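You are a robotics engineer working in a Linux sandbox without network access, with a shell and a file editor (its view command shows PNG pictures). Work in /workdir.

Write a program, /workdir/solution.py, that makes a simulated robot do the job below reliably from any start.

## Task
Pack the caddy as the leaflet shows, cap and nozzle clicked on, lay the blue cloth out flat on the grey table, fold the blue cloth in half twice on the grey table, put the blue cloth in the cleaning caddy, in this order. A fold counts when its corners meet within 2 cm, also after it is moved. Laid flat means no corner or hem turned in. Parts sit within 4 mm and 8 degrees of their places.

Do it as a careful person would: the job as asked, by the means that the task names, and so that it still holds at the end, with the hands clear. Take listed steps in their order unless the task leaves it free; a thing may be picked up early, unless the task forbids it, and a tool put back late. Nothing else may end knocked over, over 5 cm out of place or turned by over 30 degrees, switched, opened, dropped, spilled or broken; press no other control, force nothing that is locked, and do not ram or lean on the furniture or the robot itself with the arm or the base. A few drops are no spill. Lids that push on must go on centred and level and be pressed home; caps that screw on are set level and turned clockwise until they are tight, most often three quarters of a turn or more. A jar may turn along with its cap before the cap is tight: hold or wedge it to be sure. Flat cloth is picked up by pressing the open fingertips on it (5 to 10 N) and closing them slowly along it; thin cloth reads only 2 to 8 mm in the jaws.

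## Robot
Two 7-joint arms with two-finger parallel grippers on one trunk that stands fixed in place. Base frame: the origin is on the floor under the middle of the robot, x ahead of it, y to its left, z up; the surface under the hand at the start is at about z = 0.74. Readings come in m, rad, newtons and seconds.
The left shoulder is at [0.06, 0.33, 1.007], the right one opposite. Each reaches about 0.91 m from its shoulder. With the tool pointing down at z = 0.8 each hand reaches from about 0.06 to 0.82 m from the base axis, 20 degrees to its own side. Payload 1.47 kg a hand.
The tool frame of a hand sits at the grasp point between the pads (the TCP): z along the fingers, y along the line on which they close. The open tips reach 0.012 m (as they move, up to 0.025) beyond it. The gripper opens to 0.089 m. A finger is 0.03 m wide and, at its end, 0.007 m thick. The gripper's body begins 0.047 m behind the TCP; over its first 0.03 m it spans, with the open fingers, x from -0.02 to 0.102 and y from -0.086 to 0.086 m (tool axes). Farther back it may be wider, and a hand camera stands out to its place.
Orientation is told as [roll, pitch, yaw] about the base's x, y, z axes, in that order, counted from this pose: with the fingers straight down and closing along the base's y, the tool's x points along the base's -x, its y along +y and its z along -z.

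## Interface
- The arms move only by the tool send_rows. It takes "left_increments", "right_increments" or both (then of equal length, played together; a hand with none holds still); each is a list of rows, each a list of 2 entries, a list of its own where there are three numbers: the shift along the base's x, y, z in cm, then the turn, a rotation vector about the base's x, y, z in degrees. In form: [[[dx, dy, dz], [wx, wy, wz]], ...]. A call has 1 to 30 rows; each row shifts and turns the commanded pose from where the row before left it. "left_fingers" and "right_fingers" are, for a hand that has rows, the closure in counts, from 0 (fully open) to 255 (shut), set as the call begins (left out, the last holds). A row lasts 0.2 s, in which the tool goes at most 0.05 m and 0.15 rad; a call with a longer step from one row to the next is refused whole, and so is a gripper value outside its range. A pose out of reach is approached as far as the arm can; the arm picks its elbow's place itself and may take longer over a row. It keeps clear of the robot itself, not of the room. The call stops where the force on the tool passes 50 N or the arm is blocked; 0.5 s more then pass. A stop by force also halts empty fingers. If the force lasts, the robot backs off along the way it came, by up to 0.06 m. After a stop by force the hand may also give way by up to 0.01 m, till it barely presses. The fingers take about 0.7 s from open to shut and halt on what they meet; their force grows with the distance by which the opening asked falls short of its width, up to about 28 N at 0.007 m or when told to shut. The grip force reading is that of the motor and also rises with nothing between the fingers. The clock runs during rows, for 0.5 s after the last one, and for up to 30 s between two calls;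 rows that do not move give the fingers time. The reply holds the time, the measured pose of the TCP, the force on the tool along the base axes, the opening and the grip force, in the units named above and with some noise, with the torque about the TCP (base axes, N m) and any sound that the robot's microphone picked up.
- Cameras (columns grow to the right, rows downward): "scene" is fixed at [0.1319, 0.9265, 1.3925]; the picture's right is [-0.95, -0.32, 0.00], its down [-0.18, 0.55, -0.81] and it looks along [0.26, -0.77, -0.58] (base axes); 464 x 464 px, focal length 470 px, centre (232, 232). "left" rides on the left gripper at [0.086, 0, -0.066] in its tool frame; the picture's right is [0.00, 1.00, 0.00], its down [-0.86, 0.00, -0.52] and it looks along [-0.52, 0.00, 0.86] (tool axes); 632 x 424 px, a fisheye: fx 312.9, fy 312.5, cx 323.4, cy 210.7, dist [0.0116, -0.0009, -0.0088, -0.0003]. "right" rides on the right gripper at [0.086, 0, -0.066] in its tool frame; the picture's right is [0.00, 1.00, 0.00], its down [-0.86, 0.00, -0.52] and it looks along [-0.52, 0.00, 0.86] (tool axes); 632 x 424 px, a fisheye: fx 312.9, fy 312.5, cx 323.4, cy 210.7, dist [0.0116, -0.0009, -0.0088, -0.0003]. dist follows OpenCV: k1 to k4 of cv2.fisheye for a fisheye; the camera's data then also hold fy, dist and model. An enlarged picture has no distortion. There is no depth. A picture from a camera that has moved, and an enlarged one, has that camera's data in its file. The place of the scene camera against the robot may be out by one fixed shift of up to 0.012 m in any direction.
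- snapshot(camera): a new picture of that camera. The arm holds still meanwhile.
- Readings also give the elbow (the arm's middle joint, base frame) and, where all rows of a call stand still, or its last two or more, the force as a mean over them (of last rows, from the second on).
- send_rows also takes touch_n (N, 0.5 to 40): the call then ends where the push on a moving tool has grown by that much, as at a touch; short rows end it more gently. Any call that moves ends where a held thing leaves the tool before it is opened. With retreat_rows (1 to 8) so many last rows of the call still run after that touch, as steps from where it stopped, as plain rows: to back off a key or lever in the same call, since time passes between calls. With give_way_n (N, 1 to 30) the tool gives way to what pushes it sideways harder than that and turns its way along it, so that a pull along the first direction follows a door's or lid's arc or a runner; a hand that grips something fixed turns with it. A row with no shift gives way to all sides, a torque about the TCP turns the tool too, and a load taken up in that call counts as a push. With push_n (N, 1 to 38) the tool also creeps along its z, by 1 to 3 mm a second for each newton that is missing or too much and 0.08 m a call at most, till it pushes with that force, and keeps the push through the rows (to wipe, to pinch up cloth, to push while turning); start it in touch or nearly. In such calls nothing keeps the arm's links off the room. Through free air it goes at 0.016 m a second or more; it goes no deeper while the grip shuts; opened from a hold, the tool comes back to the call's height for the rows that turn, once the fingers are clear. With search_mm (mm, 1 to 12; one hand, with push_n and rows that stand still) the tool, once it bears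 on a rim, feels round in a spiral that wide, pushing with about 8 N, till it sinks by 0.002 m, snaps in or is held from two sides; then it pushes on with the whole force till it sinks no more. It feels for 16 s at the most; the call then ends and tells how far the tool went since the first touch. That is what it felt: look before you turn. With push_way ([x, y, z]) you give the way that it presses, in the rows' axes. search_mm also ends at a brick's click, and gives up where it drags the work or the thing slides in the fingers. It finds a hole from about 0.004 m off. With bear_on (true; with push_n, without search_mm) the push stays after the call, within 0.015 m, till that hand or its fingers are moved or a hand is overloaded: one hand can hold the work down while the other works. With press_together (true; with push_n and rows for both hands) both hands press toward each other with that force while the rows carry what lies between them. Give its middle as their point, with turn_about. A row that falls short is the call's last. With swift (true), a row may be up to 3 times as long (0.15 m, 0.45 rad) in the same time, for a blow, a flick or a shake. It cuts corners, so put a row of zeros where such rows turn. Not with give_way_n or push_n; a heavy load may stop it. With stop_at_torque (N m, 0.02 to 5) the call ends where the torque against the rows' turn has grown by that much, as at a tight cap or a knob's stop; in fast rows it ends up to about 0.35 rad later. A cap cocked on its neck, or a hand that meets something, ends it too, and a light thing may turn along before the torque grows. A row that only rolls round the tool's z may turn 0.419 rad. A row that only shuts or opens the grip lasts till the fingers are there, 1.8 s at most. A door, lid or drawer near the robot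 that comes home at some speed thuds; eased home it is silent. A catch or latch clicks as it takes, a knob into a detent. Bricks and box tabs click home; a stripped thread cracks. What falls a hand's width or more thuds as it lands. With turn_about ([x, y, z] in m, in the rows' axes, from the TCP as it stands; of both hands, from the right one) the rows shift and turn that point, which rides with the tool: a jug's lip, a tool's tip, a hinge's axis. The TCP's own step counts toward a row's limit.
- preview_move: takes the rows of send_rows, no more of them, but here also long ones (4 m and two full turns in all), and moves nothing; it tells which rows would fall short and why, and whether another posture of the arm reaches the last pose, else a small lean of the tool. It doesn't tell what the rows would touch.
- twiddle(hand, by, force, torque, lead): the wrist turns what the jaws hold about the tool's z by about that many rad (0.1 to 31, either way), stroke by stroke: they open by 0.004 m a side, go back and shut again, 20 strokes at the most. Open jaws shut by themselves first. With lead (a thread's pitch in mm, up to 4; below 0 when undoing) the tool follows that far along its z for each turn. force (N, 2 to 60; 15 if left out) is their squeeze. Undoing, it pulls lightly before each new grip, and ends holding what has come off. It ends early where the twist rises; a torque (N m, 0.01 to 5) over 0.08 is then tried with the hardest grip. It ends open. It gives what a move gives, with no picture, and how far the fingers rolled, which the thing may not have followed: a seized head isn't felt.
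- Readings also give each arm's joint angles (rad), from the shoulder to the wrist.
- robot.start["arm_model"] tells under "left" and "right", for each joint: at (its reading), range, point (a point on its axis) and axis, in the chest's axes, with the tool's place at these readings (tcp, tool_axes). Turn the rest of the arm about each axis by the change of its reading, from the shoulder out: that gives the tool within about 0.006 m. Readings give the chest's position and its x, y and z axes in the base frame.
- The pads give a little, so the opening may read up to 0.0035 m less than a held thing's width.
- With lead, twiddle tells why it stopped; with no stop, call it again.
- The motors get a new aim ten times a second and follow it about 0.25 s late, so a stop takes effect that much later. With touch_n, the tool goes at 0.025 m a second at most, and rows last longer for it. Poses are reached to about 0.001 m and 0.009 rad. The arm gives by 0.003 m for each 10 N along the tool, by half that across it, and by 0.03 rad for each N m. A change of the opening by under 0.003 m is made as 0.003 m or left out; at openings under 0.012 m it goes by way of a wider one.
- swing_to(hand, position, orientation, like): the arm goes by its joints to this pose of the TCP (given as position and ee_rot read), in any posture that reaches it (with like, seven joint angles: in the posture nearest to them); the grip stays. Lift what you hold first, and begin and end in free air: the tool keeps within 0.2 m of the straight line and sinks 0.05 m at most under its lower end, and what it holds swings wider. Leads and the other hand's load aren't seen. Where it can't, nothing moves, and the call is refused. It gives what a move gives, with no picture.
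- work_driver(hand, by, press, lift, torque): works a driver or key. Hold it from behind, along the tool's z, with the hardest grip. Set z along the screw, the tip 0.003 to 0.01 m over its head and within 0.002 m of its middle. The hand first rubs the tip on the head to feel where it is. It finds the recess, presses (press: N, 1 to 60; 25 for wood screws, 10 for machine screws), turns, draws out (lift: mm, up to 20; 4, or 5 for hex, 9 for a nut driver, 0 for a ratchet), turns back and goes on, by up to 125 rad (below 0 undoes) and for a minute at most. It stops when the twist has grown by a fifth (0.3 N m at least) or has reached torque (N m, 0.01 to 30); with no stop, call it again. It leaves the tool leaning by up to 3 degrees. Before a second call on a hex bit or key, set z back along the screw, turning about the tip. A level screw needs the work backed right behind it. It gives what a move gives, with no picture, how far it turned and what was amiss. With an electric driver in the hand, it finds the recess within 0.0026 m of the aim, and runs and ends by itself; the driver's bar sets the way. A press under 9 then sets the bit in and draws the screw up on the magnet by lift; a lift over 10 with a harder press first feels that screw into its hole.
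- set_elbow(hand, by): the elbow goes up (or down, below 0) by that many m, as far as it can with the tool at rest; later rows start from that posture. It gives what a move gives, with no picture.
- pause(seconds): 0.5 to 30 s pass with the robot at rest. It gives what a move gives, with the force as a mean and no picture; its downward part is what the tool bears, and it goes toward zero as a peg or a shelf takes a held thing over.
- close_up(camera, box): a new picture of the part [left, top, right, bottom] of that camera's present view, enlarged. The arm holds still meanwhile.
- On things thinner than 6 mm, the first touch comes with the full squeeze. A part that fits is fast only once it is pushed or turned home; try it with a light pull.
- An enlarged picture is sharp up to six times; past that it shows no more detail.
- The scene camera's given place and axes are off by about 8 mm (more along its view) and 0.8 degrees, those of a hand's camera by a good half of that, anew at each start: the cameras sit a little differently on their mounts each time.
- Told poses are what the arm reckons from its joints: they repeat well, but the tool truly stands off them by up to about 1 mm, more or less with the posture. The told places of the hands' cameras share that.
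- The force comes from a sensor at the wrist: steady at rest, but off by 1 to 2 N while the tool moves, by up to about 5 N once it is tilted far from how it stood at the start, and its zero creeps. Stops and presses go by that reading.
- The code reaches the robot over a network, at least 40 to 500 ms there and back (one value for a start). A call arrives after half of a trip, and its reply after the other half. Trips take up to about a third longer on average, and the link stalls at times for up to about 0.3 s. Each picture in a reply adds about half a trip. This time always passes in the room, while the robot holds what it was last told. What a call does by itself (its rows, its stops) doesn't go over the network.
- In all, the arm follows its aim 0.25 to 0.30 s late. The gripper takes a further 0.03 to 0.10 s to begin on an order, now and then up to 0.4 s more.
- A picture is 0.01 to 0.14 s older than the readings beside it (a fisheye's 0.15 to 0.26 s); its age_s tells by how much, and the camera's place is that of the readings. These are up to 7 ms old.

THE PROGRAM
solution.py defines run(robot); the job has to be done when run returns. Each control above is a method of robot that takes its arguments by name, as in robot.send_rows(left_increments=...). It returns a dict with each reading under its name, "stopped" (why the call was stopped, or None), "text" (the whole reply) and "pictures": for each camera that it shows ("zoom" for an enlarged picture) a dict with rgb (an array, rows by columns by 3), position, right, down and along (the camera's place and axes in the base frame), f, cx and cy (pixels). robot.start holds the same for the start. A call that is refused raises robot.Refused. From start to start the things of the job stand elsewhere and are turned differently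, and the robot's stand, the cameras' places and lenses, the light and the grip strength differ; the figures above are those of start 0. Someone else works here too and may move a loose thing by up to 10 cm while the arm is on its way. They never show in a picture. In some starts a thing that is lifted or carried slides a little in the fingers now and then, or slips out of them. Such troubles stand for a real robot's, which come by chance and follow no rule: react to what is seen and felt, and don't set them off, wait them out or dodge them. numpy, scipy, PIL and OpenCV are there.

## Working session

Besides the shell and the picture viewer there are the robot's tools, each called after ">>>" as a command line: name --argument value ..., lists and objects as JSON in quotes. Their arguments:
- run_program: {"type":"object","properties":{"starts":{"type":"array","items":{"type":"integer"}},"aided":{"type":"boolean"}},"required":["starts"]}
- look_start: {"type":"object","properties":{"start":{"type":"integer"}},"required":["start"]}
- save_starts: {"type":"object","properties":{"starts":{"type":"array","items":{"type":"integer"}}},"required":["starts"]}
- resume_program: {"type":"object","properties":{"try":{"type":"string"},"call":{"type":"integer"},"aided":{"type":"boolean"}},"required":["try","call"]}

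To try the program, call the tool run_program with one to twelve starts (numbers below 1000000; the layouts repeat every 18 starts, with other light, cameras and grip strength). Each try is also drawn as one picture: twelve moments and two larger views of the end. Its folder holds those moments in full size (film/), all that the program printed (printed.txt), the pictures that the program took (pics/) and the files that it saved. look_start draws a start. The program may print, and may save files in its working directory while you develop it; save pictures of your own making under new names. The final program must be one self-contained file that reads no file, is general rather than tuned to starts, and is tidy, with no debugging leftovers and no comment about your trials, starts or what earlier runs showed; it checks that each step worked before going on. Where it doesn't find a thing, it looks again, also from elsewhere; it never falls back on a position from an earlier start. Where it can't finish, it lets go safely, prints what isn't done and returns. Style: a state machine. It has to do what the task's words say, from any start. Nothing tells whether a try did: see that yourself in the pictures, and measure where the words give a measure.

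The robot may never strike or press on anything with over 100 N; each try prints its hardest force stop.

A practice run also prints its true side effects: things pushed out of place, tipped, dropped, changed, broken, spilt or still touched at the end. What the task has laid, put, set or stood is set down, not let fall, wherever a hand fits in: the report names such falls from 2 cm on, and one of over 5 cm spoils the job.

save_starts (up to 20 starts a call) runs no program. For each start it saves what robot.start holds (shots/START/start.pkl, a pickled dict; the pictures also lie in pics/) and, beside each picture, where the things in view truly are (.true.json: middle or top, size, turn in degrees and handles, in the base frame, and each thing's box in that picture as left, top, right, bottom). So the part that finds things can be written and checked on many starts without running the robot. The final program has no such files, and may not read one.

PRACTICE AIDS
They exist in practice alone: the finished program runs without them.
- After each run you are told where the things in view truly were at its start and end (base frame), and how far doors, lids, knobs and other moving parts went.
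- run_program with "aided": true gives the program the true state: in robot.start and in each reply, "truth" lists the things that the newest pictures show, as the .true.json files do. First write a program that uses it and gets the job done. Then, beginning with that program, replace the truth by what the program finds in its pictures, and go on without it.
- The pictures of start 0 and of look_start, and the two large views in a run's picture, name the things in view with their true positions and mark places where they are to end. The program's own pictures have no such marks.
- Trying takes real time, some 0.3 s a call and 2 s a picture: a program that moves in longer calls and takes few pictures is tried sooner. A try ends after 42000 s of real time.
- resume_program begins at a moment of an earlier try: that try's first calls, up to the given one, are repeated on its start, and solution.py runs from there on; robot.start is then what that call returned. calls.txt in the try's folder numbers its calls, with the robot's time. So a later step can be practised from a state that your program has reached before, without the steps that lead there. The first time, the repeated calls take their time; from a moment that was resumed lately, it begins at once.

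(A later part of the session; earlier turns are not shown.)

```bash
cd /workdir; cat src/b_sight.py
```

```text
# ---------------------------------------------------------------- the cameras

class View:
    """A picture with the geometry of the camera that took it; the grey table reads 1 in each colour."""

    def __init__(self, picture, tool=None, mount=np.zeros(6), grey=np.ones(3), gap=FULL_GAP):
        self.rgb = cv2.GaussianBlur(np.float32(picture["rgb"]), (0, 0), 0.7) / np.float32(grey)
        self.origin = np.array(picture["position"], float)
        self.axes = np.array([picture["right"], picture["down"], picture["along"]], float)
        self.centre = np.array([picture["cx"], picture["cy"]], float)
        self.focal = np.array([picture["f"], picture.get("fy", picture["f"])], float)
        self.fisheye = np.array(picture["dist"], float) if picture.get("model") == "fisheye" else None
        self.size = np.array(self.rgb.shape[1::-1])
        self.tool, self.gap = tool, gap
        if tool is not None:
            self.origin = self.origin + tool[1] @ mount[:3]
            self.axes = self.axes @ turn(tool[1] @ mount[3:]).T

    def bend(self, theta):
        return theta * np.polyval(np.r_[self.fisheye[::-1], 1.0], theta ** 2)

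    def pixels(self, points):
        q = (np.asarray(points, float) - self.origin) @ self.axes.T
        if self.fisheye is None:
            flat = q[..., :2] / np.maximum(q[..., 2:], 1e-3)
        else:
            radius = np.maximum(np.linalg.norm(q[..., :2], axis=-1, keepdims=True), 1e-9)
            flat = q[..., :2] / radius * self.bend(np.minimum(np.arctan2(radius, q[..., 2:]), 1.45))
        return self.centre + self.focal * flat

    def rays(self, pixels):
        flat = (np.asarray(pixels, float) - self.centre) / self.focal
        if self.fisheye is not None:
            radius = np.maximum(np.linalg.norm(flat, axis=-1, keepdims=True), 1e-9)
            theta = radius.copy()
            for _ in range(4):
                theta += radius - self.bend(theta)
            flat = flat / radius * np.tan(np.minimum(theta, 1.5))
        return unit(np.concatenate([flat, np.ones_like(flat[..., :1])], axis=-1) @ self.axes)

    def on_level(self, pixels, z):
        rays = self.rays(pixels)
        return self.origin + rays * ((z - self.origin[2]) / np.minimum(rays[..., 2:], -1e-3))

    def sample(self, image, points):
        """The image's values where the points appear; not a number outside the picture."""
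        pixels = np.float32(self.pixels(points))
        grid = pixels.reshape(-1, pixels.shape[-2], 2)
        values = cv2.remap(np.float32(image), grid[..., 0], grid[..., 1], cv2.INTER_LINEAR,
                           borderMode=cv2.BORDER_CONSTANT, borderValue=[np.nan] * 4)
        return values.reshape(pixels.shape[:-1] + image.shape[2:])

    def grain(self, point):
        """The width of a pixel at that point."""
        return float(np.linalg.norm(point - self.origin) / self.focal[0])

    @cached_property
    def hsv(self):
        return cv2.cvtColor(self.rgb, cv2.COLOR_RGB2HSV)

    def coloured(self, name):
        hue, saturation, value = cv2.split(self.hsv)
        if name == "dark":
            width = int(0.035 * self.focal[0] / max(self.origin[2] - 0.8, 0.08))
            around = cv2.morphologyEx(value, cv2.MORPH_CLOSE, np.ones((width, width)))
            limit = 0.52 * np.minimum(around, 1.15 * np.median(value[self.on_table | (value > 0.5)]))
            return (value < limit) & (saturation * value < 0.09) & self.on_table
        (low, high), (pale, strong) = COLOURS[name]
        return ((hue - low) % 360 < high - low) & (saturation > pale) & (saturation < strong) & (value > 0.15)

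    @cached_property
    def on_table(self):
        """Where the picture looks at the part of the table that the job is done on."""
        coarse = np.dstack(np.meshgrid(*(np.arange(1.5, length, 4) for length in self.size)))
        x, y, _ = cv2.split(cv2.resize(np.float32(self.on_level(coarse, TABLE)), tuple(self.size)))
        return (x > NEAR_EDGE + 0.002) & (x < FAR_EDGE) & (np.abs(y) < 0.72)

    @cached_property
    def fingers(self):
        """Where the hand's own fingers and body stand in the picture."""
        mask = np.zeros(self.rgb.shape[:2], np.uint8)
        if self.tool is None:
            return mask > 0
        tip, inner = tip_length(self.gap), self.gap / 2
        boxes = [((inner, inner + 0.009), (tip - 0.042, tip)), ((inner, inner + 0.036), (tip - 0.075, tip - 0.04))]
        for side, (ys, zs) in product((-1, 1), boxes):
            corners = np.array(list(product((-0.016, 0.016), side * np.array(ys), zs)))
            pixels = self.pixels(self.tool[0] + corners @ self.tool[1].T)
            cv2.fillConvexPoly(mask, cv2.convexHull(np.int32(np.clip(pixels, -5000, 5000))), 1)
        return mask > 0


COLOURS = {"green": ((110, 158), (0.27, 1.1)), "red": ((-12, 14), (0.5, 1.1)), "blue": ((203, 235), (0.3, 1.1)),
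           "tan": ((27, 46), (0.2, 0.44)), "wood": ((22, 64), (0.3, 0.75)), "yellow": ((37, 52), (0.72, 1.1))}


def table_grey(view):
    """The colour that the bare table has in a picture taken from above it."""
    rgb = view.rgb[40:260, 120:-120].reshape(-1, 3)
    plain = rgb[(rgb.min(1) > 0.74 * rgb.max(1)) & (rgb.max(1) > 60)]
    chroma = plain / plain.sum(1, keepdims=True)
    off = np.linalg.norm(chroma - np.median(chroma, 0), axis=1)
    return np.median(plain[off <= np.median(off)], 0)


def across_view(view, points, tangents, outward):
    """Normals of edges as the camera sees them, to the side of outward."""
    normals = unit(np.cross(tangents, points - view.origin))
    return normals * np.sign((normals * outward).sum(-1, keepdims=True))


def edge_offsets(view, image, points, normals, reach):
    """How far along each normal the image falls most steeply, and by how much over three pixels."""
    grain = view.grain(points.mean(0))
    count = int(np.clip(2 * reach / grain, 8, 60))
    steps = np.linspace(-reach, reach, count + 1)
    probes = points[:, None] + steps[:, None] * normals[:, None]
    half = max(1.5 * grain, reach / count) * normals[:, None]
    fall = np.nan_to_num(view.sample(image, probes - half) - view.sample(image, probes + half))
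    best = (fall * (1 - 0.4 * (steps / reach) ** 2)).argmax(1)
    rows, inner = np.arange(len(points)), np.clip(best, 1, count - 1)
    before, peak, after = fall[rows, inner - 1], fall[rows, inner], fall[rows, inner + 1]
    fine = np.clip((before - after) / np.minimum(2 * (before - 2 * peak + after), -1e-6), -1, 1)
    return steps[inner] + fine * (steps[1] - steps[0]), np.where(best == inner, peak, 0.0)


def edge_equations(view, image, points, normals, pivot, reach, contrast=0.06):
    """Linear equations for the shift and turn that take a model's edges onto the picture's."""
    offsets, fall = edge_offsets(view, image, points, normals, reach)
    rays = unit(points + offsets[:, None] * normals - view.origin)
    planes = unit(normals - (normals * rays).sum(1, keepdims=True) * rays)
    rows = np.c_[planes, np.cross(points - pivot, planes)]
    return rows, ((view.origin - points) * planes).sum(1), np.clip(fall / contrast - 1, 0, 1)


def robust_solution(rows, misses, trust, scale, prior_rows, prior_misses):
    """Least squares that sets far misses aside; the priors are in units of their own spread."""
    step = np.zeros(rows.shape[1])
    for width in (4, 2, 1, 1, 1):
        weights = trust / (1 + ((misses - rows @ step) / (width * scale)) ** 2) ** 2 / (3 * scale) ** 2
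        step = np.linalg.solve(rows.T @ (weights[:, None] * rows) + prior_rows.T @ prior_rows,
                               rows.T @ (weights * misses) + prior_rows.T @ prior_misses)
    return step, float((trust * (np.abs(misses - rows @ step) < 2 * scale)).mean())


def finger_edges():
    """Points on the open fingers' outline in the tool frame, with the edges' directions and outsides."""
    edges = [((15, 51.7, -3), (15, 51.7, 8), (0, 1, 0)), ((15, 52.8, -26), (15, 52.8, -8), (0, 1, 0)),
             ((15, 47, 11.1), (15, 50.2, 11.1), (0, 0, 1)), ((-11, 44.35, 11.7), (9, 44.35, 11.7), (0, 0, 1)),
             ((-15.1, 44.35, -18), (-15.1, 44.35, 7), (-1, 0, 0))]
    rows = np.concatenate([np.c_[np.linspace(a, b, 10) / 1000, [np.subtract(b, a)] * 10, [n] * 10]
                           for a, b, n in edges])
    return np.split(np.r_[rows, rows * np.tile([1, -1, 1], 3)], 3, axis=1)


def rough_mount(view):
    """The camera's shift on its mount, from where the dark fingers stand in a whole picture."""
    p, R = view.tool
    points, tangents, outward = (a[::2] @ R.T for a in finger_edges())
    band = 0.0012 * across_view(view, p + points, tangents, outward)
    light = np.minimum(view.rgb.max(2), 0.6)
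    shifts = np.array(list(product(np.arange(-0.018, 0.0181, 0.0015), repeat=3)))
    places = p + points - (shifts @ R.T)[:, None]
    contrast = np.nan_to_num(view.sample(light, places + band) - view.sample(light, places - band))
    return np.r_[shifts[np.minimum(contrast, 0.25).sum(1).argmax()], np.zeros(3)]


def fine_mount(pictures, tool, mount, grey):
    """The camera's shift and turn on its mount, from enlarged pictures of the open fingers."""
    p, R = tool
    points, tangents, outward = (a @ R.T for a in finger_edges())
    spread, blur, met = np.r_[[0.02] * 3, [0.007] * 3, 0.0001], 0.0, 0.0
    for reach in (0.003, 0.002, 0.001, 0.0006, 0.0005):
        parts = []
        for picture in pictures:
            view = View(picture, tool, mount, grey)
            normals = across_view(view, p + points, tangents, outward)
            parts.append(edge_equations(view, -view.rgb.max(2), p + points, normals, view.origin, reach))
        rows, misses, trust = (np.concatenate(column) for column in zip(*parts))
        rows = np.c_[-rows[:, :3] @ R, -rows[:, 3:] @ R, np.ones(len(rows))]
        step, met = robust_solution(rows, misses - blur, trust, reach / 8, np.diag(1 / spread),
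                                    -np.r_[mount, blur] / spread)
        mount, blur = mount + step[:6], blur + step[6]
    return mount, met * len(pictures)


class Cameras:
    """The two hand cameras, with what has been learnt about how they sit and what colour they give."""

    def __init__(self, body):
        self.body, self.mounts, self.greys, self.lenses = body, {}, {}, {}

    def calibrate(self, hand):
        """Needs open fingers over the table; gives the whole view that it began with."""
        picture, tool = self.picture(hand), self.body.pose(hand)
        grey = table_grey(View(picture))
        mount = rough_mount(View(picture, tool, grey=grey))
        self.lenses[hand] = View(picture, tool, mount, grey)
        fingers = np.split(tool[0] + finger_edges()[0] @ tool[1].T, 2)
        mount, met = fine_mount([self.picture(hand, finger, 0.004) for finger in fingers], tool, mount, grey)
        self.mounts[hand], self.greys[hand], self.lenses[hand] = mount, grey, View(picture, tool, mount, grey)
        return self.lenses[hand], met

    def picture(self, hand, points=None, margin=0.0):
        """The whole picture, or an enlarged one of those points with a margin round them."""
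        if points is not None:
            lens, (p, R) = self.lenses[hand], self.body.pose(hand)
            points = lens.tool[0] + (np.reshape(points, (-1, 3)) - p) @ R @ lens.tool[1].T
            pixels = np.clip(lens.pixels(points), 0, lens.size)
            half = max(np.ptp(pixels, axis=0).max() / 2 + margin / lens.grain(points.mean(0)), 45)
            if half < lens.size[1] / 2:
                middle = np.clip((pixels.min(0) + pixels.max(0)) / 2, half, lens.size - half)
                box = [int(edge) for edge in np.r_[middle - half, middle - half] + [0, 0, int(2 * half), int(2 * half)]]
                return self.body.call("close_up", camera=hand, box=box)["pictures"]["zoom"]
        return self.body.call("snapshot", camera=hand)["pictures"][hand]

    def look(self, hand, points=None, margin=0.02):
        return View(self.picture(hand, points, margin), self.body.pose(hand), self.mounts[hand], self.greys[hand],
                    self.body.gap(hand))
```

```bash
cd /workdir; cat src/c_parts.py
```

```text
# ---------------------------------------------------------------- the parts

class Part:
    """A round part: its profile as (height, radius, colour up to the next ring) in mm, and how it can rest."""

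    def __init__(self, name, profile, tilts, edge_image):
        self.name, self.tilts, self.edge_image = name, np.radians(tilts), edge_image
        self.heights, self.radii = np.array([ring[:2] for ring in profile]).T / 1000
        self.colours = [ring[2] for ring in profile[:-1]]
        self.length, self.radius = self.heights.max(), self.radii.max()

    def radius_at(self, height):
        return float(np.interp(height, self.heights[1:-1], self.radii[1:-1]))

    def rise(self, axis):
        """The height of its middle over its lowest point."""
        heights = (self.heights - self.length / 2) * axis[2] - self.radii * np.linalg.norm(axis[:2])
        return float(-heights.min())


def redness(view, inside):
    return view.rgb @ np.float32([0.5, -1, 0.5])


def greenness(view, inside):
    return -redness(view, inside)


def blackness(view, inside):
    """Falls from a black part to whatever is beside it, but no further from its shadow to the lit table."""
    light = view.rgb.max(2)
    own = np.median(light[inside]) if inside.any() else 0.3
    return -0.6 * np.log(np.clip(light, 0.05, 1.6 * own + 0.03))


def lack_of_blue(view, inside):
    return -view.rgb[..., 2]


SPRAY = Part("spray", [(0, 0, "green"), (0, 16, "green"), (2, 18, "green"), (31, 18, None), (70, 18.3, "green"),
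                       (77, 18.3, "green"), (83, 13.5, "green"), (83, 11, None), (94.5, 11, None), (94.5, 6.8, None),
                       (107, 6.8, None), (107, 0, None)], (0, 90), greenness)
BLOWER = Part("blower", [(0, 0, "red"), (0, 17.3, "red"), (2.5, 20.3, "red"), (28, 20.3, "red"), (40, 25.2, "red"),
                         (60, 25.2, "red"), (66, 22.5, "red"), (82, 9.4, "red"), (85, 9.4, "red"), (85, 3.8, None),
                         (95, 3.8, None), (95, 0, None)], (0, 82.6), redness)
CAP = Part("cap", [(0, 0, "green"), (0, 13.85, "green"), (28.3, 13.85, "green"), (30, 12.4, "green"), (30, 0, None)],
           (0, 90, 180), greenness)
NOZZLE = Part("nozzle", [(0, 0, "dark"), (0, 7.15, "dark"), (15, 7.15, "dark"), (45.8, 2, "dark"), (45.8, 0, None)],
              (100, 0), blackness)
BRUSH = Part("brush", [(0, 0, None), (0, 8, None), (15, 8, "yellow"), (66, 8, None), (83, 8, "dark"),
                       (106, 12.1, "dark"), (114, 5.6, "dark"), (114, 0, None)], (0, 88), lack_of_blue)
PARTS = (SPRAY, BRUSH, BLOWER, CAP, NOZZLE)


@dataclass
class Placed:
    """A part at a place: its middle, the direction of its top, and how well the picture bore that out."""
    part: Part
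    centre: np.ndarray
    axis: np.ndarray
    score: float = 1.0

    def at(self, height):
        return self.centre + np.multiply.outer(np.asarray(height) - self.part.length / 2, self.axis)

    @property
    def tilt(self):
        return angle(self.axis, UP)

    def rings(self, count=20):
        first = unit(np.cross(self.axis, [0.13, 0.57, 0.81]))
        turns = np.arange(count)[:, None] * 2 * np.pi / count
        spokes = np.cos(turns) * first + np.sin(turns) * np.cross(self.axis, first)
        return self.at(self.part.heights)[:, None] + self.part.radii[:, None, None] * spokes

    def moved(self, shift, rotation=np.eye(3)):
        return Placed(self.part, self.centre + shift, rotation @ self.axis, self.score)

    def stencil(self, eye, to_pixels, shape):
        """The number of the profile's section that shows in each pixel, from 1; 0 beside the part."""
        rings = np.int32(np.clip(to_pixels(self.rings()), -2000, 2000) * 16)
        heights = self.part.heights
        level = (eye - self.at(0)) @ self.axis
        image = np.zeros(shape, np.uint8)
        for i in np.argsort(-np.abs((heights[1:] + heights[:-1]) / 2 - level)):
            cv2.fillConvexPoly(image, cv2.convexHull(rings[i:i + 2].reshape(-1, 2)), int(i) + 1, shift=4)
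        return image

    def cover(self, view):
        return self.stencil(view.origin, view.pixels, view.rgb.shape[:2]) > 0

    def outline(self, view, floor=0.0, hidden=False):
        """Points and normals of the coloured sections' silhouette, as far as it shows above that height."""
        h, r = self.part.heights, self.part.radii
        level = (view.origin - self.at(0)) @ self.axis
        away = view.origin - self.at(level)
        facing, distance = unit(away), np.linalg.norm(away)
        faces = unit(np.c_[np.diff(h), -np.diff(r)])
        found = []
        for i, colour in enumerate(self.part.colours):
            count = int(np.hypot(h[i + 1] - h[i], r[i + 1] - r[i]) / 0.002)
            for s in (np.arange(count) + 0.5) / max(count, 1) if colour and faces[i, 0] > 0.1 else ():
                height, radius = h[i] + s * (h[i + 1] - h[i]), r[i] + s * (r[i + 1] - r[i])
                cosine = faces[i] @ (radius, height - level) / (faces[i, 0] * distance)
                if abs(cosine) < 1:
                    found += [(height, radius, side * np.arccos(cosine), *faces[i]) for side in (1, -1)]
            for phi in np.arange(0.5, int(3000 * r[i])) * 2 * np.pi / max(int(3000 * r[i]), 1) if i else ():
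                sight = np.array([distance * np.cos(phi) - r[i], level - h[i]])
                if (colour and self.part.colours[i - 1]) and (faces[i - 1] @ sight) * (faces[i] @ sight) < 0:
                    normal = np.array([sight[1], -sight[0]])
                    found.append((h[i], r[i], phi, *(normal * np.sign(normal @ (faces[i - 1] + faces[i])))))
        height, radius, phi, outwards, upwards = np.array(found).T
        spokes = np.outer(np.cos(phi), facing) + np.outer(np.sin(phi), np.cross(self.axis, facing))
        points = self.at(height) + radius[:, None] * spokes
        normals = unit(outwards[:, None] * spokes + np.outer(upwards, self.axis))
        free = view.sample(self.cover(view) | view.fingers | hidden, points + 2.5 * view.grain(self.centre) * normals) < 0.5
        return points[free & (points[:, 2] > floor)], normals[free & (points[:, 2] > floor)]


def resting(part, tilt, azimuth, support, view, point):
    """The part at rest in that way, with its middle on the line of sight to the point."""
    axis = np.cos(tilt) * UP + np.sin(tilt) * heading(azimuth)
    ray = point - view.origin
    return Placed(part, view.origin + ray * (support + part.rise(axis) - view.origin[2]) / ray[2], axis)


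def ways_to_rest(part, supports):
    for tilt in part.tilts:
        yield from product((tilt,), np.arange(24) * np.pi / 12 if 0 < tilt < 3 else (0.0,), supports)


def match_shapes(part, view, evidence, seed, supports):
    """Every way for the part to rest near that point, scored by how it covers its colours; best first."""
    cell, sight = part.length / 32, unit(seed - view.origin)
    across = unit(np.cross(sight, view.axes[1]))
    plane = np.array([across, np.cross(sight, across)])

    def to_cells(points):
        rays = points - view.origin
        return rays @ plane.T / (rays @ sight)[..., None] * np.linalg.norm(seed - view.origin) / cell + 32

    grid = seed + (np.dstack(np.meshgrid(np.arange(101), np.arange(101))) - 50) * cell @ plane
    unseen = np.nan_to_num(view.sample(view.fingers | (~view.on_table & (part is NOZZLE)), grid), nan=1.0)
    seen = {colour: np.nan_to_num(view.sample(image, grid)) for colour, image in evidence.items()}
    matches = []
    for tilt, azimuth, support in ways_to_rest(part, supports):
        sections = resting(part, tilt, azimuth, support, view, seed).stencil(view.origin, to_cells, (65, 65))
        around = cv2.dilate(np.uint8(sections > 0), np.ones((9, 9))) > 0
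        score, area = 0.0, 1.0
        for colour in evidence:
            inside = np.array([False] + [own == colour for own in part.colours])[sections]
            score += cv2.matchTemplate(seen[colour], np.float32(inside * 2.0 - around), cv2.TM_CCORR)
            score += cv2.matchTemplate(unseen, np.float32(inside * 0.25), cv2.TM_CCORR)
            area += inside.sum()
        _, best, _, (column, row) = cv2.minMaxLoc(score)
        placed = resting(part, tilt, azimuth, support, view, grid[row + 32, column + 32])
        matches.append(replace(placed, score=best / area))
    return sorted(matches, key=lambda placed: -placed.score)


def in_work_area(point):
    """On the table, and short of the leaflet and the basket."""
    x, y = point[:2]
    return NEAR_EDGE - 0.03 < x < (FAR_EDGE if y > -0.2 else 0.69) and abs(y) < 0.72


def spot(part, view, room, near=None):
    """Rough places of the part in a picture, each as its list of matches, the likeliest place first."""
    taken = view.fingers | room.hides(view, but=part)
    evidence = {colour: view.coloured(colour) & ~taken for colour in dict.fromkeys(part.colours[::-1]) if colour}
    width = max(1, int(0.25 * part.radius / view.grain(view.on_level(view.size / 2, TABLE))))
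    seeds = []
    for colour, image in evidence.items():
        solid = cv2.morphologyEx(np.uint8(image), cv2.MORPH_OPEN, np.ones((width, width)))
        _, _, stats, middles = cv2.connectedComponentsWithStats(solid)
        for pixels, middle in zip(stats[1:, cv2.CC_STAT_AREA], middles[1:]):
            for height in (0.02, 0.1) if part is BRUSH and colour == "dark" else (0.02,):
                seed = view.on_level(middle, TABLE + height)
                share = pixels * view.grain(seed) ** 2 / (part.radius * min(part.length, 4 * part.radius))
                close = near is None or np.linalg.norm((seed - near)[:2]) < 0.14
                if close and 0.15 < share < 6 and in_work_area(seed):
                    seeds.append((abs(np.log(share / 1.3)) + (colour == "dark"), seed))
    seeds = [seed for _, seed in sorted(seeds, key=lambda pair: pair[0])[:8]]
    places = [match_shapes(part, view, evidence, seed, room.supports(seed, 0.05)) for seed in seeds]
    places = [[placed for placed in matches if room.bears(placed, 0.012)] for matches in places]
    return sorted((found for found in places if found and found[0].score > 0.3), key=lambda found: -found[0].score)


def settle(placed, view, plane=np.eye(3), step=0.0):
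    """Slides and turns a roughly placed part in a plane, to where most of its outline meets some edge."""
    points, normals = placed.outline(view)
    if len(points) < 12:
        return placed
    image, every = placed.part.edge_image(view, placed.cover(view)), len(points) // 45 + 1
    step = max(view.grain(placed.centre), placed.part.length / 100, step)
    shifts = step * np.array(list(product(range(-9, 10), repeat=2))) @ plane[:2]
    best = (0.0, placed)
    for yaw in np.radians(range(-14, 15, 2)) if abs(placed.axis @ plane[2]) < 0.9 else (0.0,):
        R = turn(yaw * plane[2])
        tried = placed.centre + (points[::every] - placed.centre) @ R.T + shifts[:, None]
        across = 0.8 * step * normals[::every] @ R.T
        fall = np.nan_to_num(view.sample(image, tried - across) - view.sample(image, tried + across))
        scores = np.sqrt(np.clip(np.maximum(fall, -0.5 * fall), 0, 0.15)).mean(1)
        if scores.max() > best[0]:
            best = (scores.max(), placed.moved(shifts[scores.argmax()], R))
    return best[1]


def fit_outline(start, view, shifts, turns, farthest=0.004, **shown):
    """Moves a placed part onto its edges. The priors hold it to its start: each row is a direction over its spread."""
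    placed, image = start, start.part.edge_image(view, start.cover(view))
    for reach in np.geomspace(farthest, 0.0009, 5 if farthest > 0.002 else 3):
        reach = max(reach, 2.5 * view.grain(start.centre))
        points, normals = placed.outline(view, **shown)
        if len(points) < 12:
            return replace(start, score=0.0)
        leans = np.cross(placed.axis, turns)
        prior_rows = np.r_[np.c_[shifts, 0 * shifts], np.c_[0 * leans, leans], np.eye(6) * np.repeat([30, 1], 3)]
        prior_misses = np.r_[shifts @ (start.centre - placed.centre), turns @ (start.axis - placed.axis), [0] * 6]
        equations = edge_equations(view, image, points, normals, placed.centre, reach, 0.03)
        step, met = robust_solution(*equations, reach / 6, prior_rows, prior_misses)
        placed = replace(placed.moved(step[:3], turn(step[3:])), score=met)
    return placed


def fit_resting(start, view):
    level = np.eye(3)[:2] if abs(start.axis[2]) > 0.99 else UP[None]
    return fit_outline(settle(start, view), view, UP[None] / 0.0002, level / 0.004, start.part.length / 40)


def open_end_shows(cap, view):
    """Whether the end of the cap that faces the camera is the hollow one; None where it is seen edge on."""
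    facing = unit(view.origin - cap.centre) @ cap.axis
    if abs(facing) < 0.25:
        return None
    end = cap.at(CAP.length * (facing > 0))
    spokes = unit(cap.rings(48)[1] - cap.at(0))
    rim, bore = view.sample(view.rgb[..., 1], end + np.array([0.0127, 0.0108])[:, None, None] * spokes)
    inner = view.sample(view.rgb[..., 1], end + np.linspace(0.002, 0.0108, 6)[:, None, None] * spokes)
    return bool(np.nanpercentile(inner, 85) > 1.3 * np.nanpercentile(inner, 10) and
                np.nanpercentile(bore / rim, 25) < 0.85)


def propped_up(placed, view, room):
    """A lying part with its top end lifted on to the board, if that is where the end appears."""
    part = placed.part
    heights = np.array([[TABLE + part.radii[1]], [BOARD_TOP + part.radii[-2]]])
    foot, tip = view.on_level(view.pixels(placed.at([0, part.length])), heights)
    floors = look_up(room.floors(), np.array([foot, tip]))
    if abs(placed.axis[2]) > 0.3 or not np.allclose(floors, [TABLE, BOARD_TOP]):
        return replace(placed, score=0.0)
    return fit_resting(Placed(part, (foot + tip) / 2, unit(tip - foot)), view)


def pin_down(matches, view, room):
    """The exact place of a part from its rough matches."""
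    kinds = {}
    for placed in matches:
        forward = placed.axis[:2] @ matches[0].axis[:2] >= 0
        kinds.setdefault((round(placed.tilt, 2), round(placed.centre[2], 3), forward), placed)
    fits = [fit_resting(placed, view) for placed in kinds.values() if placed.score > matches[0].score - 0.35]
    best = max(fits, key=lambda placed: placed.score + 0.3 * room.bears(placed, 0.003))
    propped = propped_up(best, view, room)
    if propped.score > max(best.score - 0.03, 0.4):
        return propped
    if best.score < 0.45:
        loose = fit_outline(best, view, UP[None] / 0.01, np.eye(3) / 0.3)
        best = replace(loose, score=loose.score - 0.15) if loose.score > best.score + 0.2 else best
    if best.part is CAP:
        hollow = open_end_shows(best, view)
        if hollow is not None and hollow == ((view.origin - best.centre) @ best.axis > 0):
            best = replace(fit_resting(replace(best, axis=-best.axis), view), score=best.score)
    return best


# ---------------------------------------------------------------- the caddy and the board

class Slab:
    """A flat wooden thing, in its own frame: its outline, its pockets, its round holes and its pegs."""

    def __init__(self, top, colour, outline, pockets=(), holes=(), pegs=()):
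        self.top, self.colour, self.outline = top, colour, self.corners(*outline)
        self.pockets, self.holes, self.pegs = [self.corners(*pocket) for pocket in pockets], holes, pegs
        points, outward = [], []
        for corners, way in [(self.outline, 1)] + [(pocket, -1) for pocket in self.pockets]:
            for a, b in zip(corners, np.roll(corners, -1, 0)):
                shares = np.linspace(0.05, 0.95, int(np.linalg.norm(b - a) / 0.012) + 4)
                points += list(a + shares[:, None] * (b - a))
                outward += [way * unit(np.cross(b - a, UP))] * len(shares)
        for x, y, radius in holes if pockets else ():
            points += list([x, y, 0] + radius * SPOKES)
            outward += list(-SPOKES)
        self.edge_points, self.edge_outward = np.array(points), np.array(outward)

    @staticmethod
    def corners(left, near, right, far):
        return np.array([[left, near, 0], [right, near, 0], [right, far, 0], [left, far, 0]])


SPOKES = np.array([heading(a) for a in np.arange(20) * np.pi / 10])
HOLES = {SPRAY: (-0.085, 0.118, 0.0195), BRUSH: (0.0, 0.118, 0.0091), BLOWER: (0.085, 0.118, 0.0215)}
CADDY = Slab(CADDY_TOP, "tan", (-0.123, -0.155, 0.123, 0.155), [(-0.118, -0.15, 0.118, 0.078)], HOLES.values())
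BOARD = Slab(BOARD_TOP, "wood", (-0.04, -0.16, 0.04, 0.16), holes=[(0, 0, 0.009)], pegs=[(0, 0.06, 0), (0, -0.06, 0)])


@dataclass
class Laid:
    """A slab on the table, by the middle of its top and its turn, and how well the picture bore that out."""
    slab: Slab
    centre: np.ndarray
    yaw: float
    score: float = 1.0

    def place(self, own):
        return self.centre + np.asarray(own, float) @ turn(self.yaw * UP).T

    def own(self, point):
        return (np.asarray(point, float) - self.centre) @ turn(self.yaw * UP)


def wood_image(view):
    return view.rgb @ np.float32([0.8, 0.4, -0.5])


def spot_slab(slab, view, room):
    """A slab's rough place: its edges are tried at every turn round the patch that best fills its outline."""
    cell = 0.004
    grid = np.dstack([*np.meshgrid(np.arange(0.0, 1.0, cell), np.arange(-0.95, 0.75, cell)), np.zeros((425, 250))])
    grid += slab.top * UP
    wood = np.nan_to_num(view.sample(view.coloured(slab.colour) & ~view.fingers, grid))
    for laid in (laid for known, laid in room.slabs.items() if known is not slab):
        wood[(np.abs(laid.own(grid)) < laid.slab.outline[2] + 0.01)[..., :2].all(-1)] = 0
    filled = 0.0
    for yaw in np.arange(18) * np.pi / 18:
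        corners = Laid(slab, np.zeros(3), yaw).place(slab.outline)[:, :2] / cell + 55
        inside = cv2.fillConvexPoly(np.zeros((111, 111), np.float32), np.int32(corners), 1)
        filled = np.maximum(filled, cv2.filter2D(wood, -1, 2 * inside - cv2.dilate(inside, np.ones((19, 19)))))
    filled[(grid[..., 0] < NEAR_EDGE) | (grid[..., 0] > FAR_EDGE) | (np.abs(grid[..., 1]) > 0.62)] = 0
    image = view.sample(wood_image(view), grid)
    slopes = [np.clip(np.nan_to_num(cv2.Sobel(image, cv2.CV_32F, *order)), -0.8, 0.8) for order in ((1, 0), (0, 1))]
    shifts = np.array(list(product(range(-11, 12), repeat=2)))
    best = Laid(slab, grid[0, 0], 0.0, 0.0)
    while best.score < 0.5 and filled.max() > 0.1 * inside.sum():
        seed = grid[np.unravel_index(filled.argmax(), filled.shape)]
        filled[np.linalg.norm(grid - seed, axis=-1) < 0.2] = 0
        for yaw in np.arange(180) * np.pi / 90:
            cells = np.rint((Laid(slab, seed, yaw).place(slab.edge_points) - grid[0, 0])[:, :2] / cell).astype(int)
            columns, rows = np.clip(cells + shifts[:, None], 0, np.array(image.shape[::-1]) - 1).transpose(2, 0, 1)
            normals = slab.edge_outward @ turn(yaw * UP).T
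            scores = -(slopes[0][rows, columns] * normals[:, 0] + slopes[1][rows, columns] * normals[:, 1]).mean(1)
            if scores.max() > best.score:
                best = Laid(slab, seed + np.r_[shifts[scores.argmax()] * cell, 0], yaw, scores.max())
    return best


def fit_slab(laid, view, hidden):
    """Moves a slab onto its edges; the score is the share of those in view that are met."""
    slab, image = laid.slab, wood_image(view)
    for reach in (0.005, 0.004, 0.0025, 0.0015, 0.001):
        reach = max(reach, 2 * view.grain(laid.centre))
        shown = view.sample(hidden | view.fingers, laid.place(slab.edge_points)) < 0.5
        if shown.sum() < 12:
            return replace(laid, score=0.0)
        points, outward = laid.place(slab.edge_points[shown]), slab.edge_outward[shown] @ turn(laid.yaw * UP).T
        normals = across_view(view, points, np.cross(UP, outward), outward)
        rows, misses, trust = edge_equations(view, image, points, normals, laid.centre, reach, 0.03)
        spread = np.array([0.01, 0.01, 0.0003, 0.05])
        step, met = robust_solution(rows[:, [0, 1, 2, 5]], misses, trust, reach / 5, np.diag(1 / spread),
                                    np.array([0, 0, slab.top - laid.centre[2], 0]) / spread)
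        laid = Laid(slab, laid.centre + step[:3], laid.yaw + step[3], met)
    return laid
```

```bash
cd /workdir; cat src/d_room.py src/e_plan.py
```

```text
# ---------------------------------------------------------------- what stands in the way

CELL = 0.0025
GRID = np.dstack([*np.meshgrid(np.arange(440) * CELL - 0.1, np.arange(760) * CELL - 1.0), np.full((760, 440), TABLE)])


def to_cells(points):
    return (np.asarray(points)[..., :2] - GRID[0, 0, :2]) / CELL


def look_up(image, points):
    cells = np.clip(np.rint(to_cells(points)), 0, np.array(image.shape[::-1]) - 1).astype(int)
    return image[cells[..., 1], cells[..., 0]]


def paint(image, points, value):
    cv2.fillConvexPoly(image, cv2.convexHull(np.int32(16 * to_cells(points).reshape(-1, 2))), float(value), shift=4)
    return image


def widened(image, margin):
    width = 2 * round(margin / CELL) + 1
    shape = cv2.MORPH_ELLIPSE if width < 20 else cv2.MORPH_RECT
    return cv2.dilate(image, cv2.getStructuringElement(shape, (width, width)) if width > 3 else np.ones((3, 3)))


class Room:
    """What stands on the table, as far as it has been seen, and how high it reaches."""

    def __init__(self, shoulders):
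        self.slabs, self.parts, self.packed = {}, {}, set()
        self.cloth, self.cloth_top = np.zeros(GRID.shape[:2], bool), TABLE + 0.075
        x, y = GRID[..., 0], GRID[..., 1]
        basket, desk = 0.1 * ((x > 0.69) & (y < -0.2)), 0.2 * ((x > 0.6) & (y < -0.7))
        robot = 0.33 * ((x < 0.03) & (np.abs(y) < 0.4))
        self.fixed = np.float32(TABLE + np.max([basket, desk, robot], axis=0))
        for shoulder in shoulders:
            paint(self.fixed, shoulder + 0.07 * SPOKES, 0.92)

    def lay(self, laid):
        """Notes a slab's new place; the packed parts go along with the caddy."""
        old = self.slabs.get(laid.slab)
        for part in self.packed if laid.slab is CADDY else ():
            placed = self.parts[part]
            shift = laid.place(old.own(placed.centre)) - placed.centre
            self.parts[part] = placed.moved(shift * [1, 1, 0], turn((laid.yaw - old.yaw) * UP))
        self.slabs[laid.slab] = laid

    def doubt(self, placed):
        """How much it counts against a sighting that it is far from where the part was last seen, or from the board."""
        known = self.parts.get(placed.part, self.slabs.get(BOARD))
        return 0.0 if known is None else 0.6 * min(np.linalg.norm((placed.centre - known.centre)[:2]), 0.4) ** 1.5

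    def floors(self):
        """The height of the table and of the wooden things on it."""
        image = np.full(GRID.shape[:2], TABLE, np.float32)
        for slab, laid in self.slabs.items():
            paint(image, laid.place(slab.outline), slab.top)
            for hollow in slab.pockets + [[x, y, 0] + radius * SPOKES for x, y, radius in slab.holes]:
                paint(image, laid.place(hollow), HOLE_FLOOR)
        return image

    def supports(self, point, radius):
        """The heights that a part near that point may rest at."""
        around = point + radius * np.linspace(0, 1, 7)[:, None, None] * SPOKES
        heights = {round(float(height), 3) for height in np.unique(look_up(self.floors(), around))}
        return sorted(heights | (set(np.arange(TABLE + 0.01, self.cloth_top, 0.02)) if self.on_cloth(point) else set()))

    def on_cloth(self, point):
        return look_up(self.cloth, point + 0.03 * SPOKES).mean() > 0.45

    def bears(self, placed, within):
        """Whether there is something at the right height under the part's weight."""
        foot = placed.centre[2] - placed.part.rise(placed.axis)
        weight = placed.at(placed.part.length * (0.35 if placed.part is NOZZLE else 0.5))
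        return self.on_cloth(weight) or bool((np.abs(np.array(self.supports(weight, within)) - foot) < 0.003).any())

    def heights(self, but=(), leaflet_from=0.74):
        leaflet = TABLE + np.clip(1.4 * (GRID[..., 0] - leaflet_from), 0, 0.3) * (GRID[..., 1] < 0.27)
        inward = CELL * cv2.distanceTransform(np.uint8(self.cloth), cv2.DIST_L2, 5)
        cloth = np.minimum(TABLE + 0.004 * self.cloth + 1.5 * inward, self.cloth_top)
        image = np.float32(np.max([self.floors(), self.fixed, leaflet, cloth], axis=0))
        for slab, laid in self.slabs.items():
            if slab.pegs:
                paint(image, min(laid.place(slab.pegs), key=lambda peg: peg[0]) + 0.004 * SPOKES, slab.top + 0.009)
        for rings in (placed.rings() for part, placed in self.parts.items() if part not in but):
            for pair in zip(rings, rings[1:]):
                image = np.maximum(image, paint(np.zeros_like(image), np.array(pair), np.max(pair, axis=(0, 1))[2]))
        return image

    def hides(self, view, but=None):
        """Where the packed parts stand in a picture."""
        covers = [self.parts[part].cover(view) for part in self.packed if part is not but]
        width = 2 * round(0.002 / view.grain(view.on_level(view.size / 2, TABLE))) + 1
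        return cv2.dilate(np.uint8(np.any(covers + [0 * view.fingers], axis=0)), np.ones((width, width))) > 0

    def see_cloth(self, view):
        level = GRID + 0.015 * UP
        shown = view.sample(view.fingers, level) < 0.5
        blue = np.uint8(view.sample(view.coloured("blue") & view.on_table, level) > 0.5)
        self.cloth[shown] = cv2.morphologyEx(blue, cv2.MORPH_OPEN, np.ones((3, 3)))[shown] > 0


def box_points(xs, ys, zs, spacing):
    return np.array(list(product(*(np.linspace(a, b, int(abs(b - a) / spacing) + 2) for a, b in (xs, ys, zs)))))


def hand_shape(narrow, wide):
    """Points on the fingers and on the rest of the hand, in the tool frame, over a range of openings."""
    tip, inner, outer = tip_length(narrow), narrow / 2, wide / 2
    fingers = box_points((-0.015, 0.015), (inner, outer + 0.0075), (tip - 0.04, tip), 0.009)
    rest = np.r_[box_points((-0.02, 0.02), (outer, outer + 0.042), (-0.075, tip - 0.046), 0.02),
                 box_points((-0.02, 0.102), (0.0, 0.025), (-0.09, -0.047), 0.024),
                 box_points((-0.038, 0.038), (0.0, 0.05), (-0.15, -0.08), 0.026),
                 box_points((-0.042, 0.042), (0.0, 0.04), (-0.29, -0.17), 0.03)]
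    return tuple(np.r_[points, points * [1, -1, 1]] for points in (fingers, rest))


class Obstacles:
    """Heights round the table, widened by several margins, and how far a hand keeps above them."""

    def __init__(self, heights):
        self.maps = {margin: widened(heights, margin) for margin in (0.0025, 0.008, 0.02, 0.045)}

    def above(self, points, margin):
        return (points[..., 2] - look_up(self.maps[margin], points)).min(-1)

    def clearance(self, p, R, points, margin):
        """For each pose, the least height over the obstacles of points that ride with the tool."""
        return self.above(p[:, None] + points @ R.transpose(0, 2, 1), margin)

    def arm_clearance(self, arm, q):
        joints = arm.forward(np.nan_to_num(q))[2]
        links = np.concatenate([np.linspace(joints[:, a], joints[:, 5], 4, axis=1) for a in (3, 6)], axis=1)
        return self.above(links, 0.045) - 0.055


# ---------------------------------------------------------------- how to carry a part

STAND_OFF = 0.065
ENTRY = {SPRAY: 0.024, BRUSH: 0.024, BLOWER: 0.024, CAP: 0.024, NOZZLE: 0.01}
BASES = {CAP: (SPRAY, 0.083), NOZZLE: (BLOWER, 0.085)}


class Grip:
    """A way to hold a part: the angle of its top from the back of the hand towards the camera (degrees), the height
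    on the part that lies between the pads, how far behind the tips and towards the camera that is (mm), and a cost."""

    def __init__(self, slant, height, depth, shift=0.0, cost=0.0):
        self.slant, self.cost = np.radians(slant), cost
        self.height, self.depth, self.shift = height / 1000, depth / 1000, shift / 1000

    def width(self, part):
        return 2 * part.radius_at(max(self.height - 0.005, 0.003))

    def poses(self, placed):
        """Tool poses all round the part that hold it so, with the jaws closing nearly level."""
        axis = placed.axis
        first = unit(np.cross(axis, UP if abs(axis[2]) < 0.95 else heading(0)))
        turns = np.arange(24)[:, None] * np.pi / 12
        y = np.cos(turns) * first + np.sin(turns) * np.cross(axis, first)
        x = np.sin(self.slant) * axis + np.cos(self.slant) * np.cross(axis, y)
        R = np.dstack([x, y, np.cross(x, y)])
        R = R[(np.abs(y[:, 2]) < 0.3) & (R[:, 2, 2] < 0.2) & (x[:, 2] > -0.42)]
        return placed.at(self.height) - R @ [self.shift, 0, tip_length(self.width(placed.part)) - self.depth], R


GRIPS = {
    SPRAY: [Grip(0, 66, 11), Grip(40, 60, 15), Grip(70, 52, 11), Grip(90, 50, 15), Grip(-90, 50, 15)],
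    BLOWER: [Grip(0, 50, 12), Grip(40, 50, 15), Grip(65, 50, 16), Grip(82.6, 50, 18), Grip(-82.6, 50, 18)],
    BRUSH: [Grip(38, 54, 12), Grip(50, 58, 14), Grip(65, 58, 14), Grip(72, 60, 4.5, cost=0.5), Grip(88, 60, 8.5),
            Grip(-88, 60, 8.5)],
    CAP: [Grip(0, 19, 11), Grip(35, 20, 7, cost=0.2), Grip(75, 19, 8.5), Grip(90, 17, 12), Grip(-90, 15, 12),
          Grip(160, 12, 9, -5), Grip(-110, 14, 7, -3), Grip(180, 13, 13), Grip(90, 28, 12, cost=0.4),
          Grip(90, 2, 12, cost=0.4), Grip(-90, 28, 12, cost=0.4), Grip(-90, 2, 12, cost=0.4)],
    NOZZLE: [Grip(100, 16.5, 6), Grip(95, 16.5, 4.9, cost=0.15), Grip(90, 16.5, 3.7, cost=0.4), Grip(-100, 12, 6.5),
             Grip(100, 0, 8.5, cost=0.3), Grip(-100, 0, 8.5, cost=0.3), Grip(0, 12, 8)]}


@dataclass
class Hold:
    """A hand at a part: its pose, its joints, how wide it can open there, and what speaks against it."""
    p: np.ndarray
    R: np.ndarray
    q: np.ndarray
    opening: float
    cost: float


@dataclass
class Transfer:
    """One trip of a part: to its seat, or to a free spot where the other hand or another grip takes over."""
    hand: str
    grip: Grip
    pick: Hold
    place: Hold
    target: Placed
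    final: bool
    cost: float


def seat_of(part, room):
    """Where the part belongs."""
    if part in BASES:
        base, height = room.parts[BASES[part][0]], BASES[part][1]
        return Placed(part, base.at(height + part.length / 2), base.axis)
    hole = room.slabs[CADDY].place([*HOLES[part][:2], 0])
    return Placed(part, at_height(hole, HOLE_FLOOR + part.length / 2), UP)


def stand_off(p, R, rise=0.0):
    return p - STAND_OFF * R[..., 2] + rise * UP


class Planner:
    """Finds the cheapest chain of one or two trips that brings a part to its seat."""

    def __init__(self, body, room, part, failed=()):
        self.body, self.part, self.failed = body, part, failed
        self.heights = room.heights((part,), max(0.74, room.parts[part].centre[0] + 0.07))
        self.obstacles = Obstacles(self.heights)
        self.at_seat = Obstacles(room.heights(but=(part, BASES[part][0]))) if part in BASES else self.obstacles
        self.seat = seat_of(part, room)
        self.seats = {(hand, grip): self.holds(hand, grip, [self.seat], self.at_seat, ENTRY[part])[0]
                      for hand, grip in product(HANDS, GRIPS[part])}

    def holds(self, hand, grip, places, obstacles, rise=0.0):
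        """For each place of the part, the ways in which that hand can hold it there."""
        poses = [grip.poses(placed) for placed in places]
        owner = np.repeat(np.arange(len(places)), [len(p) for p, _ in poses])
        p, R = (np.concatenate(column) for column in zip(*poses))
        arm, width, found = self.body.arms[hand], grip.width(self.part), [[] for _ in places]
        (fingers, rest), (wide, wide_rest) = (hand_shape(width, width + extra) for extra in (0.009, 0.02))
        keep = np.linalg.norm(p - 0.25 * R[..., 2] - arm.shoulder, axis=1) < 0.73
        p, R, owner = p[keep], R[keep], owner[keep]
        short = np.maximum(-obstacles.clearance(p, R, fingers, 0.0025), 0) / np.maximum(-R[:, 2, 2], 0.01)
        p = p - (short + 0.001 * (short > 0))[:, None] * R[..., 2]
        keep = (short < 0.55 * grip.depth - 0.001) & (obstacles.clearance(p, R, rest, 0.008) > 0.004)
        p, R, owner, short = p[keep], R[keep], owner[keep], short[keep]
        q, back = arm.postures(p, R), stand_off(p, R, rise)
        slack = np.minimum(arm.slack(q), arm.slack(arm.postures(back, R)))
        height = np.minimum(obstacles.arm_clearance(arm, q), obstacles.clearance(p, R, wide_rest, 0.02) + 0.01)
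        roomy = (obstacles.clearance(p, R, wide, 0.008) > -0.0005) & (obstacles.clearance(p, R, wide_rest, 0.008) > 0)
        cost = (3 * np.clip(0.3 - slack, 0, 1) + 15 * np.clip(0.04 - height, 0, 0.04) + 0.5 * ~roomy
                + 0.2 * np.arccos(np.clip(-R[:, 2, 2], -1, 1)) + 1.5 * np.abs(R[:, 2, 1])
                + 2.5 * np.clip(0.45 - q[:, 5], 0, 0.4) + 2 * short / grip.depth)
        for other_hand, place, turned in self.failed:
            alike = (np.linalg.norm(p - place, axis=1) < 0.03) & ((R * turned).sum((1, 2)) > 2.8)
            cost += 1.5 * alike * (other_hand == hand)
        for i in np.flatnonzero((slack > 0.03) & (obstacles.arm_clearance(arm, q) > 0)):
            found[owner[i]].append(Hold(p[i], R[i], q[i], width + (0.02 if roomy[i] else 0.009), cost[i]))
        return found

    def trip(self, hand, grip, picks, places, target, extra=0.0):
        now = self.body.joints(hand)
        trips = [Transfer(hand, grip, pick, place, target, target is self.seat, extra + grip.cost + pick.cost
                          + place.cost + 0.04 * (np.abs(pick.q - now).sum() + np.abs(pick.q - place.q).sum()))
                 for pick, place in product(picks, places)]
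        return min(trips, key=lambda trip: trip.cost, default=None)

    def free_spots(self):
        """A few well spread places on the bare table between the arms, with a cost for being hemmed in."""
        x, y = GRID[..., 0], GRID[..., 1]
        room = CELL * cv2.distanceTransform(np.uint8((self.heights < TABLE + 0.002) & (x > NEAR_EDGE)), cv2.DIST_L2, 5)
        merit = np.minimum(room, 0.1) - 0.15 * np.abs(y) - 0.2 * np.clip(x - 0.5, 0, 1)
        merit[(room < self.part.length / 2 + 0.015) | (x < NEAR_EDGE + 0.065) | (np.abs(y) > 0.3)] = -1
        spots = []
        while merit.max() > -1 and len(spots) < 10:
            cell = np.unravel_index(merit.argmax(), merit.shape)
            spots.append((GRID[cell], 6 * max(0.0, 0.09 - room[cell])))
            merit[np.linalg.norm(GRID - GRID[cell], axis=-1) < 0.06] = -1
        return spots

    def stopovers(self):
        """Ways to leave the part on the table, each with the cost of getting it from there to its seat."""
        tilts = [tilt for tilt in self.part.tilts if tilt < 3 and (tilt > 0 or self.part.radius > 0.013)]
        axes = [np.cos(tilt) * UP + np.sin(tilt) * heading(azimuth)
                for tilt in tilts for azimuth in (np.arange(12) * np.pi / 6 if tilt else (0.0,))]
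        pairs = list(product(self.free_spots(), axes))
        places = [Placed(self.part, spot + self.part.rise(axis) * UP, axis) for (spot, _), axis in pairs]
        costs = np.full(len(places), np.inf)
        for (hand, grip), seats in self.seats.items():
            for i, picks in enumerate(self.holds(hand, grip, places, self.obstacles) if seats and places else ()):
                best = [min(holds, key=lambda hold: hold.cost) for holds in (picks, seats) if holds]
                if picks:
                    onward = grip.cost + best[0].cost + best[1].cost + 0.04 * np.abs(best[0].q - best[1].q).sum()
                    costs[i] = min(costs[i], 0.6 + onward + pairs[i][0][1])
        return [(placed, cost) for placed, cost in zip(places, costs) if cost < np.inf]

    def plan(self, placed, patience):
        """The next trip for the part; the less patience is left, the more a stopover counts against it."""
        picks = {key: self.holds(*key, [placed], self.obstacles)[0] for key in self.seats}
        trips = [self.trip(*key, picks[key], self.seats[key], self.seat) for key in self.seats]
        if min((trip.cost for trip in trips if trip), default=np.inf) > 1.0:
            stopovers = self.stopovers()
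            for key in (key for key in self.seats if picks[key] and stopovers):
                holds = self.holds(*key, [target for target, _ in stopovers], self.obstacles)
                trips += [self.trip(*key, picks[key], places, target, cost + 2.0 * (1 - patience))
                          for places, (target, cost) in zip(holds, stopovers)]
        return min((trip for trip in trips if trip), key=lambda trip: trip.cost, default=None)

    def onward(self, trip):
        """A new end for a trip whose part is in the hand already."""
        ends = [(self.seat, 0.0, self.seats[trip.hand, trip.grip])]
        stopovers = self.stopovers()
        if stopovers:
            holds = self.holds(trip.hand, trip.grip, [target for target, _ in stopovers], self.obstacles)
            ends += [(*stopover, places) for stopover, places in zip(stopovers, holds)]
        here = replace(trip.pick, q=self.body.joints(trip.hand))
        trips = [self.trip(trip.hand, trip.grip, [here], places, target, cost) for target, cost, places in ends]
        return min((trip for trip in trips if trip), key=lambda trip: trip.cost, default=None)
```

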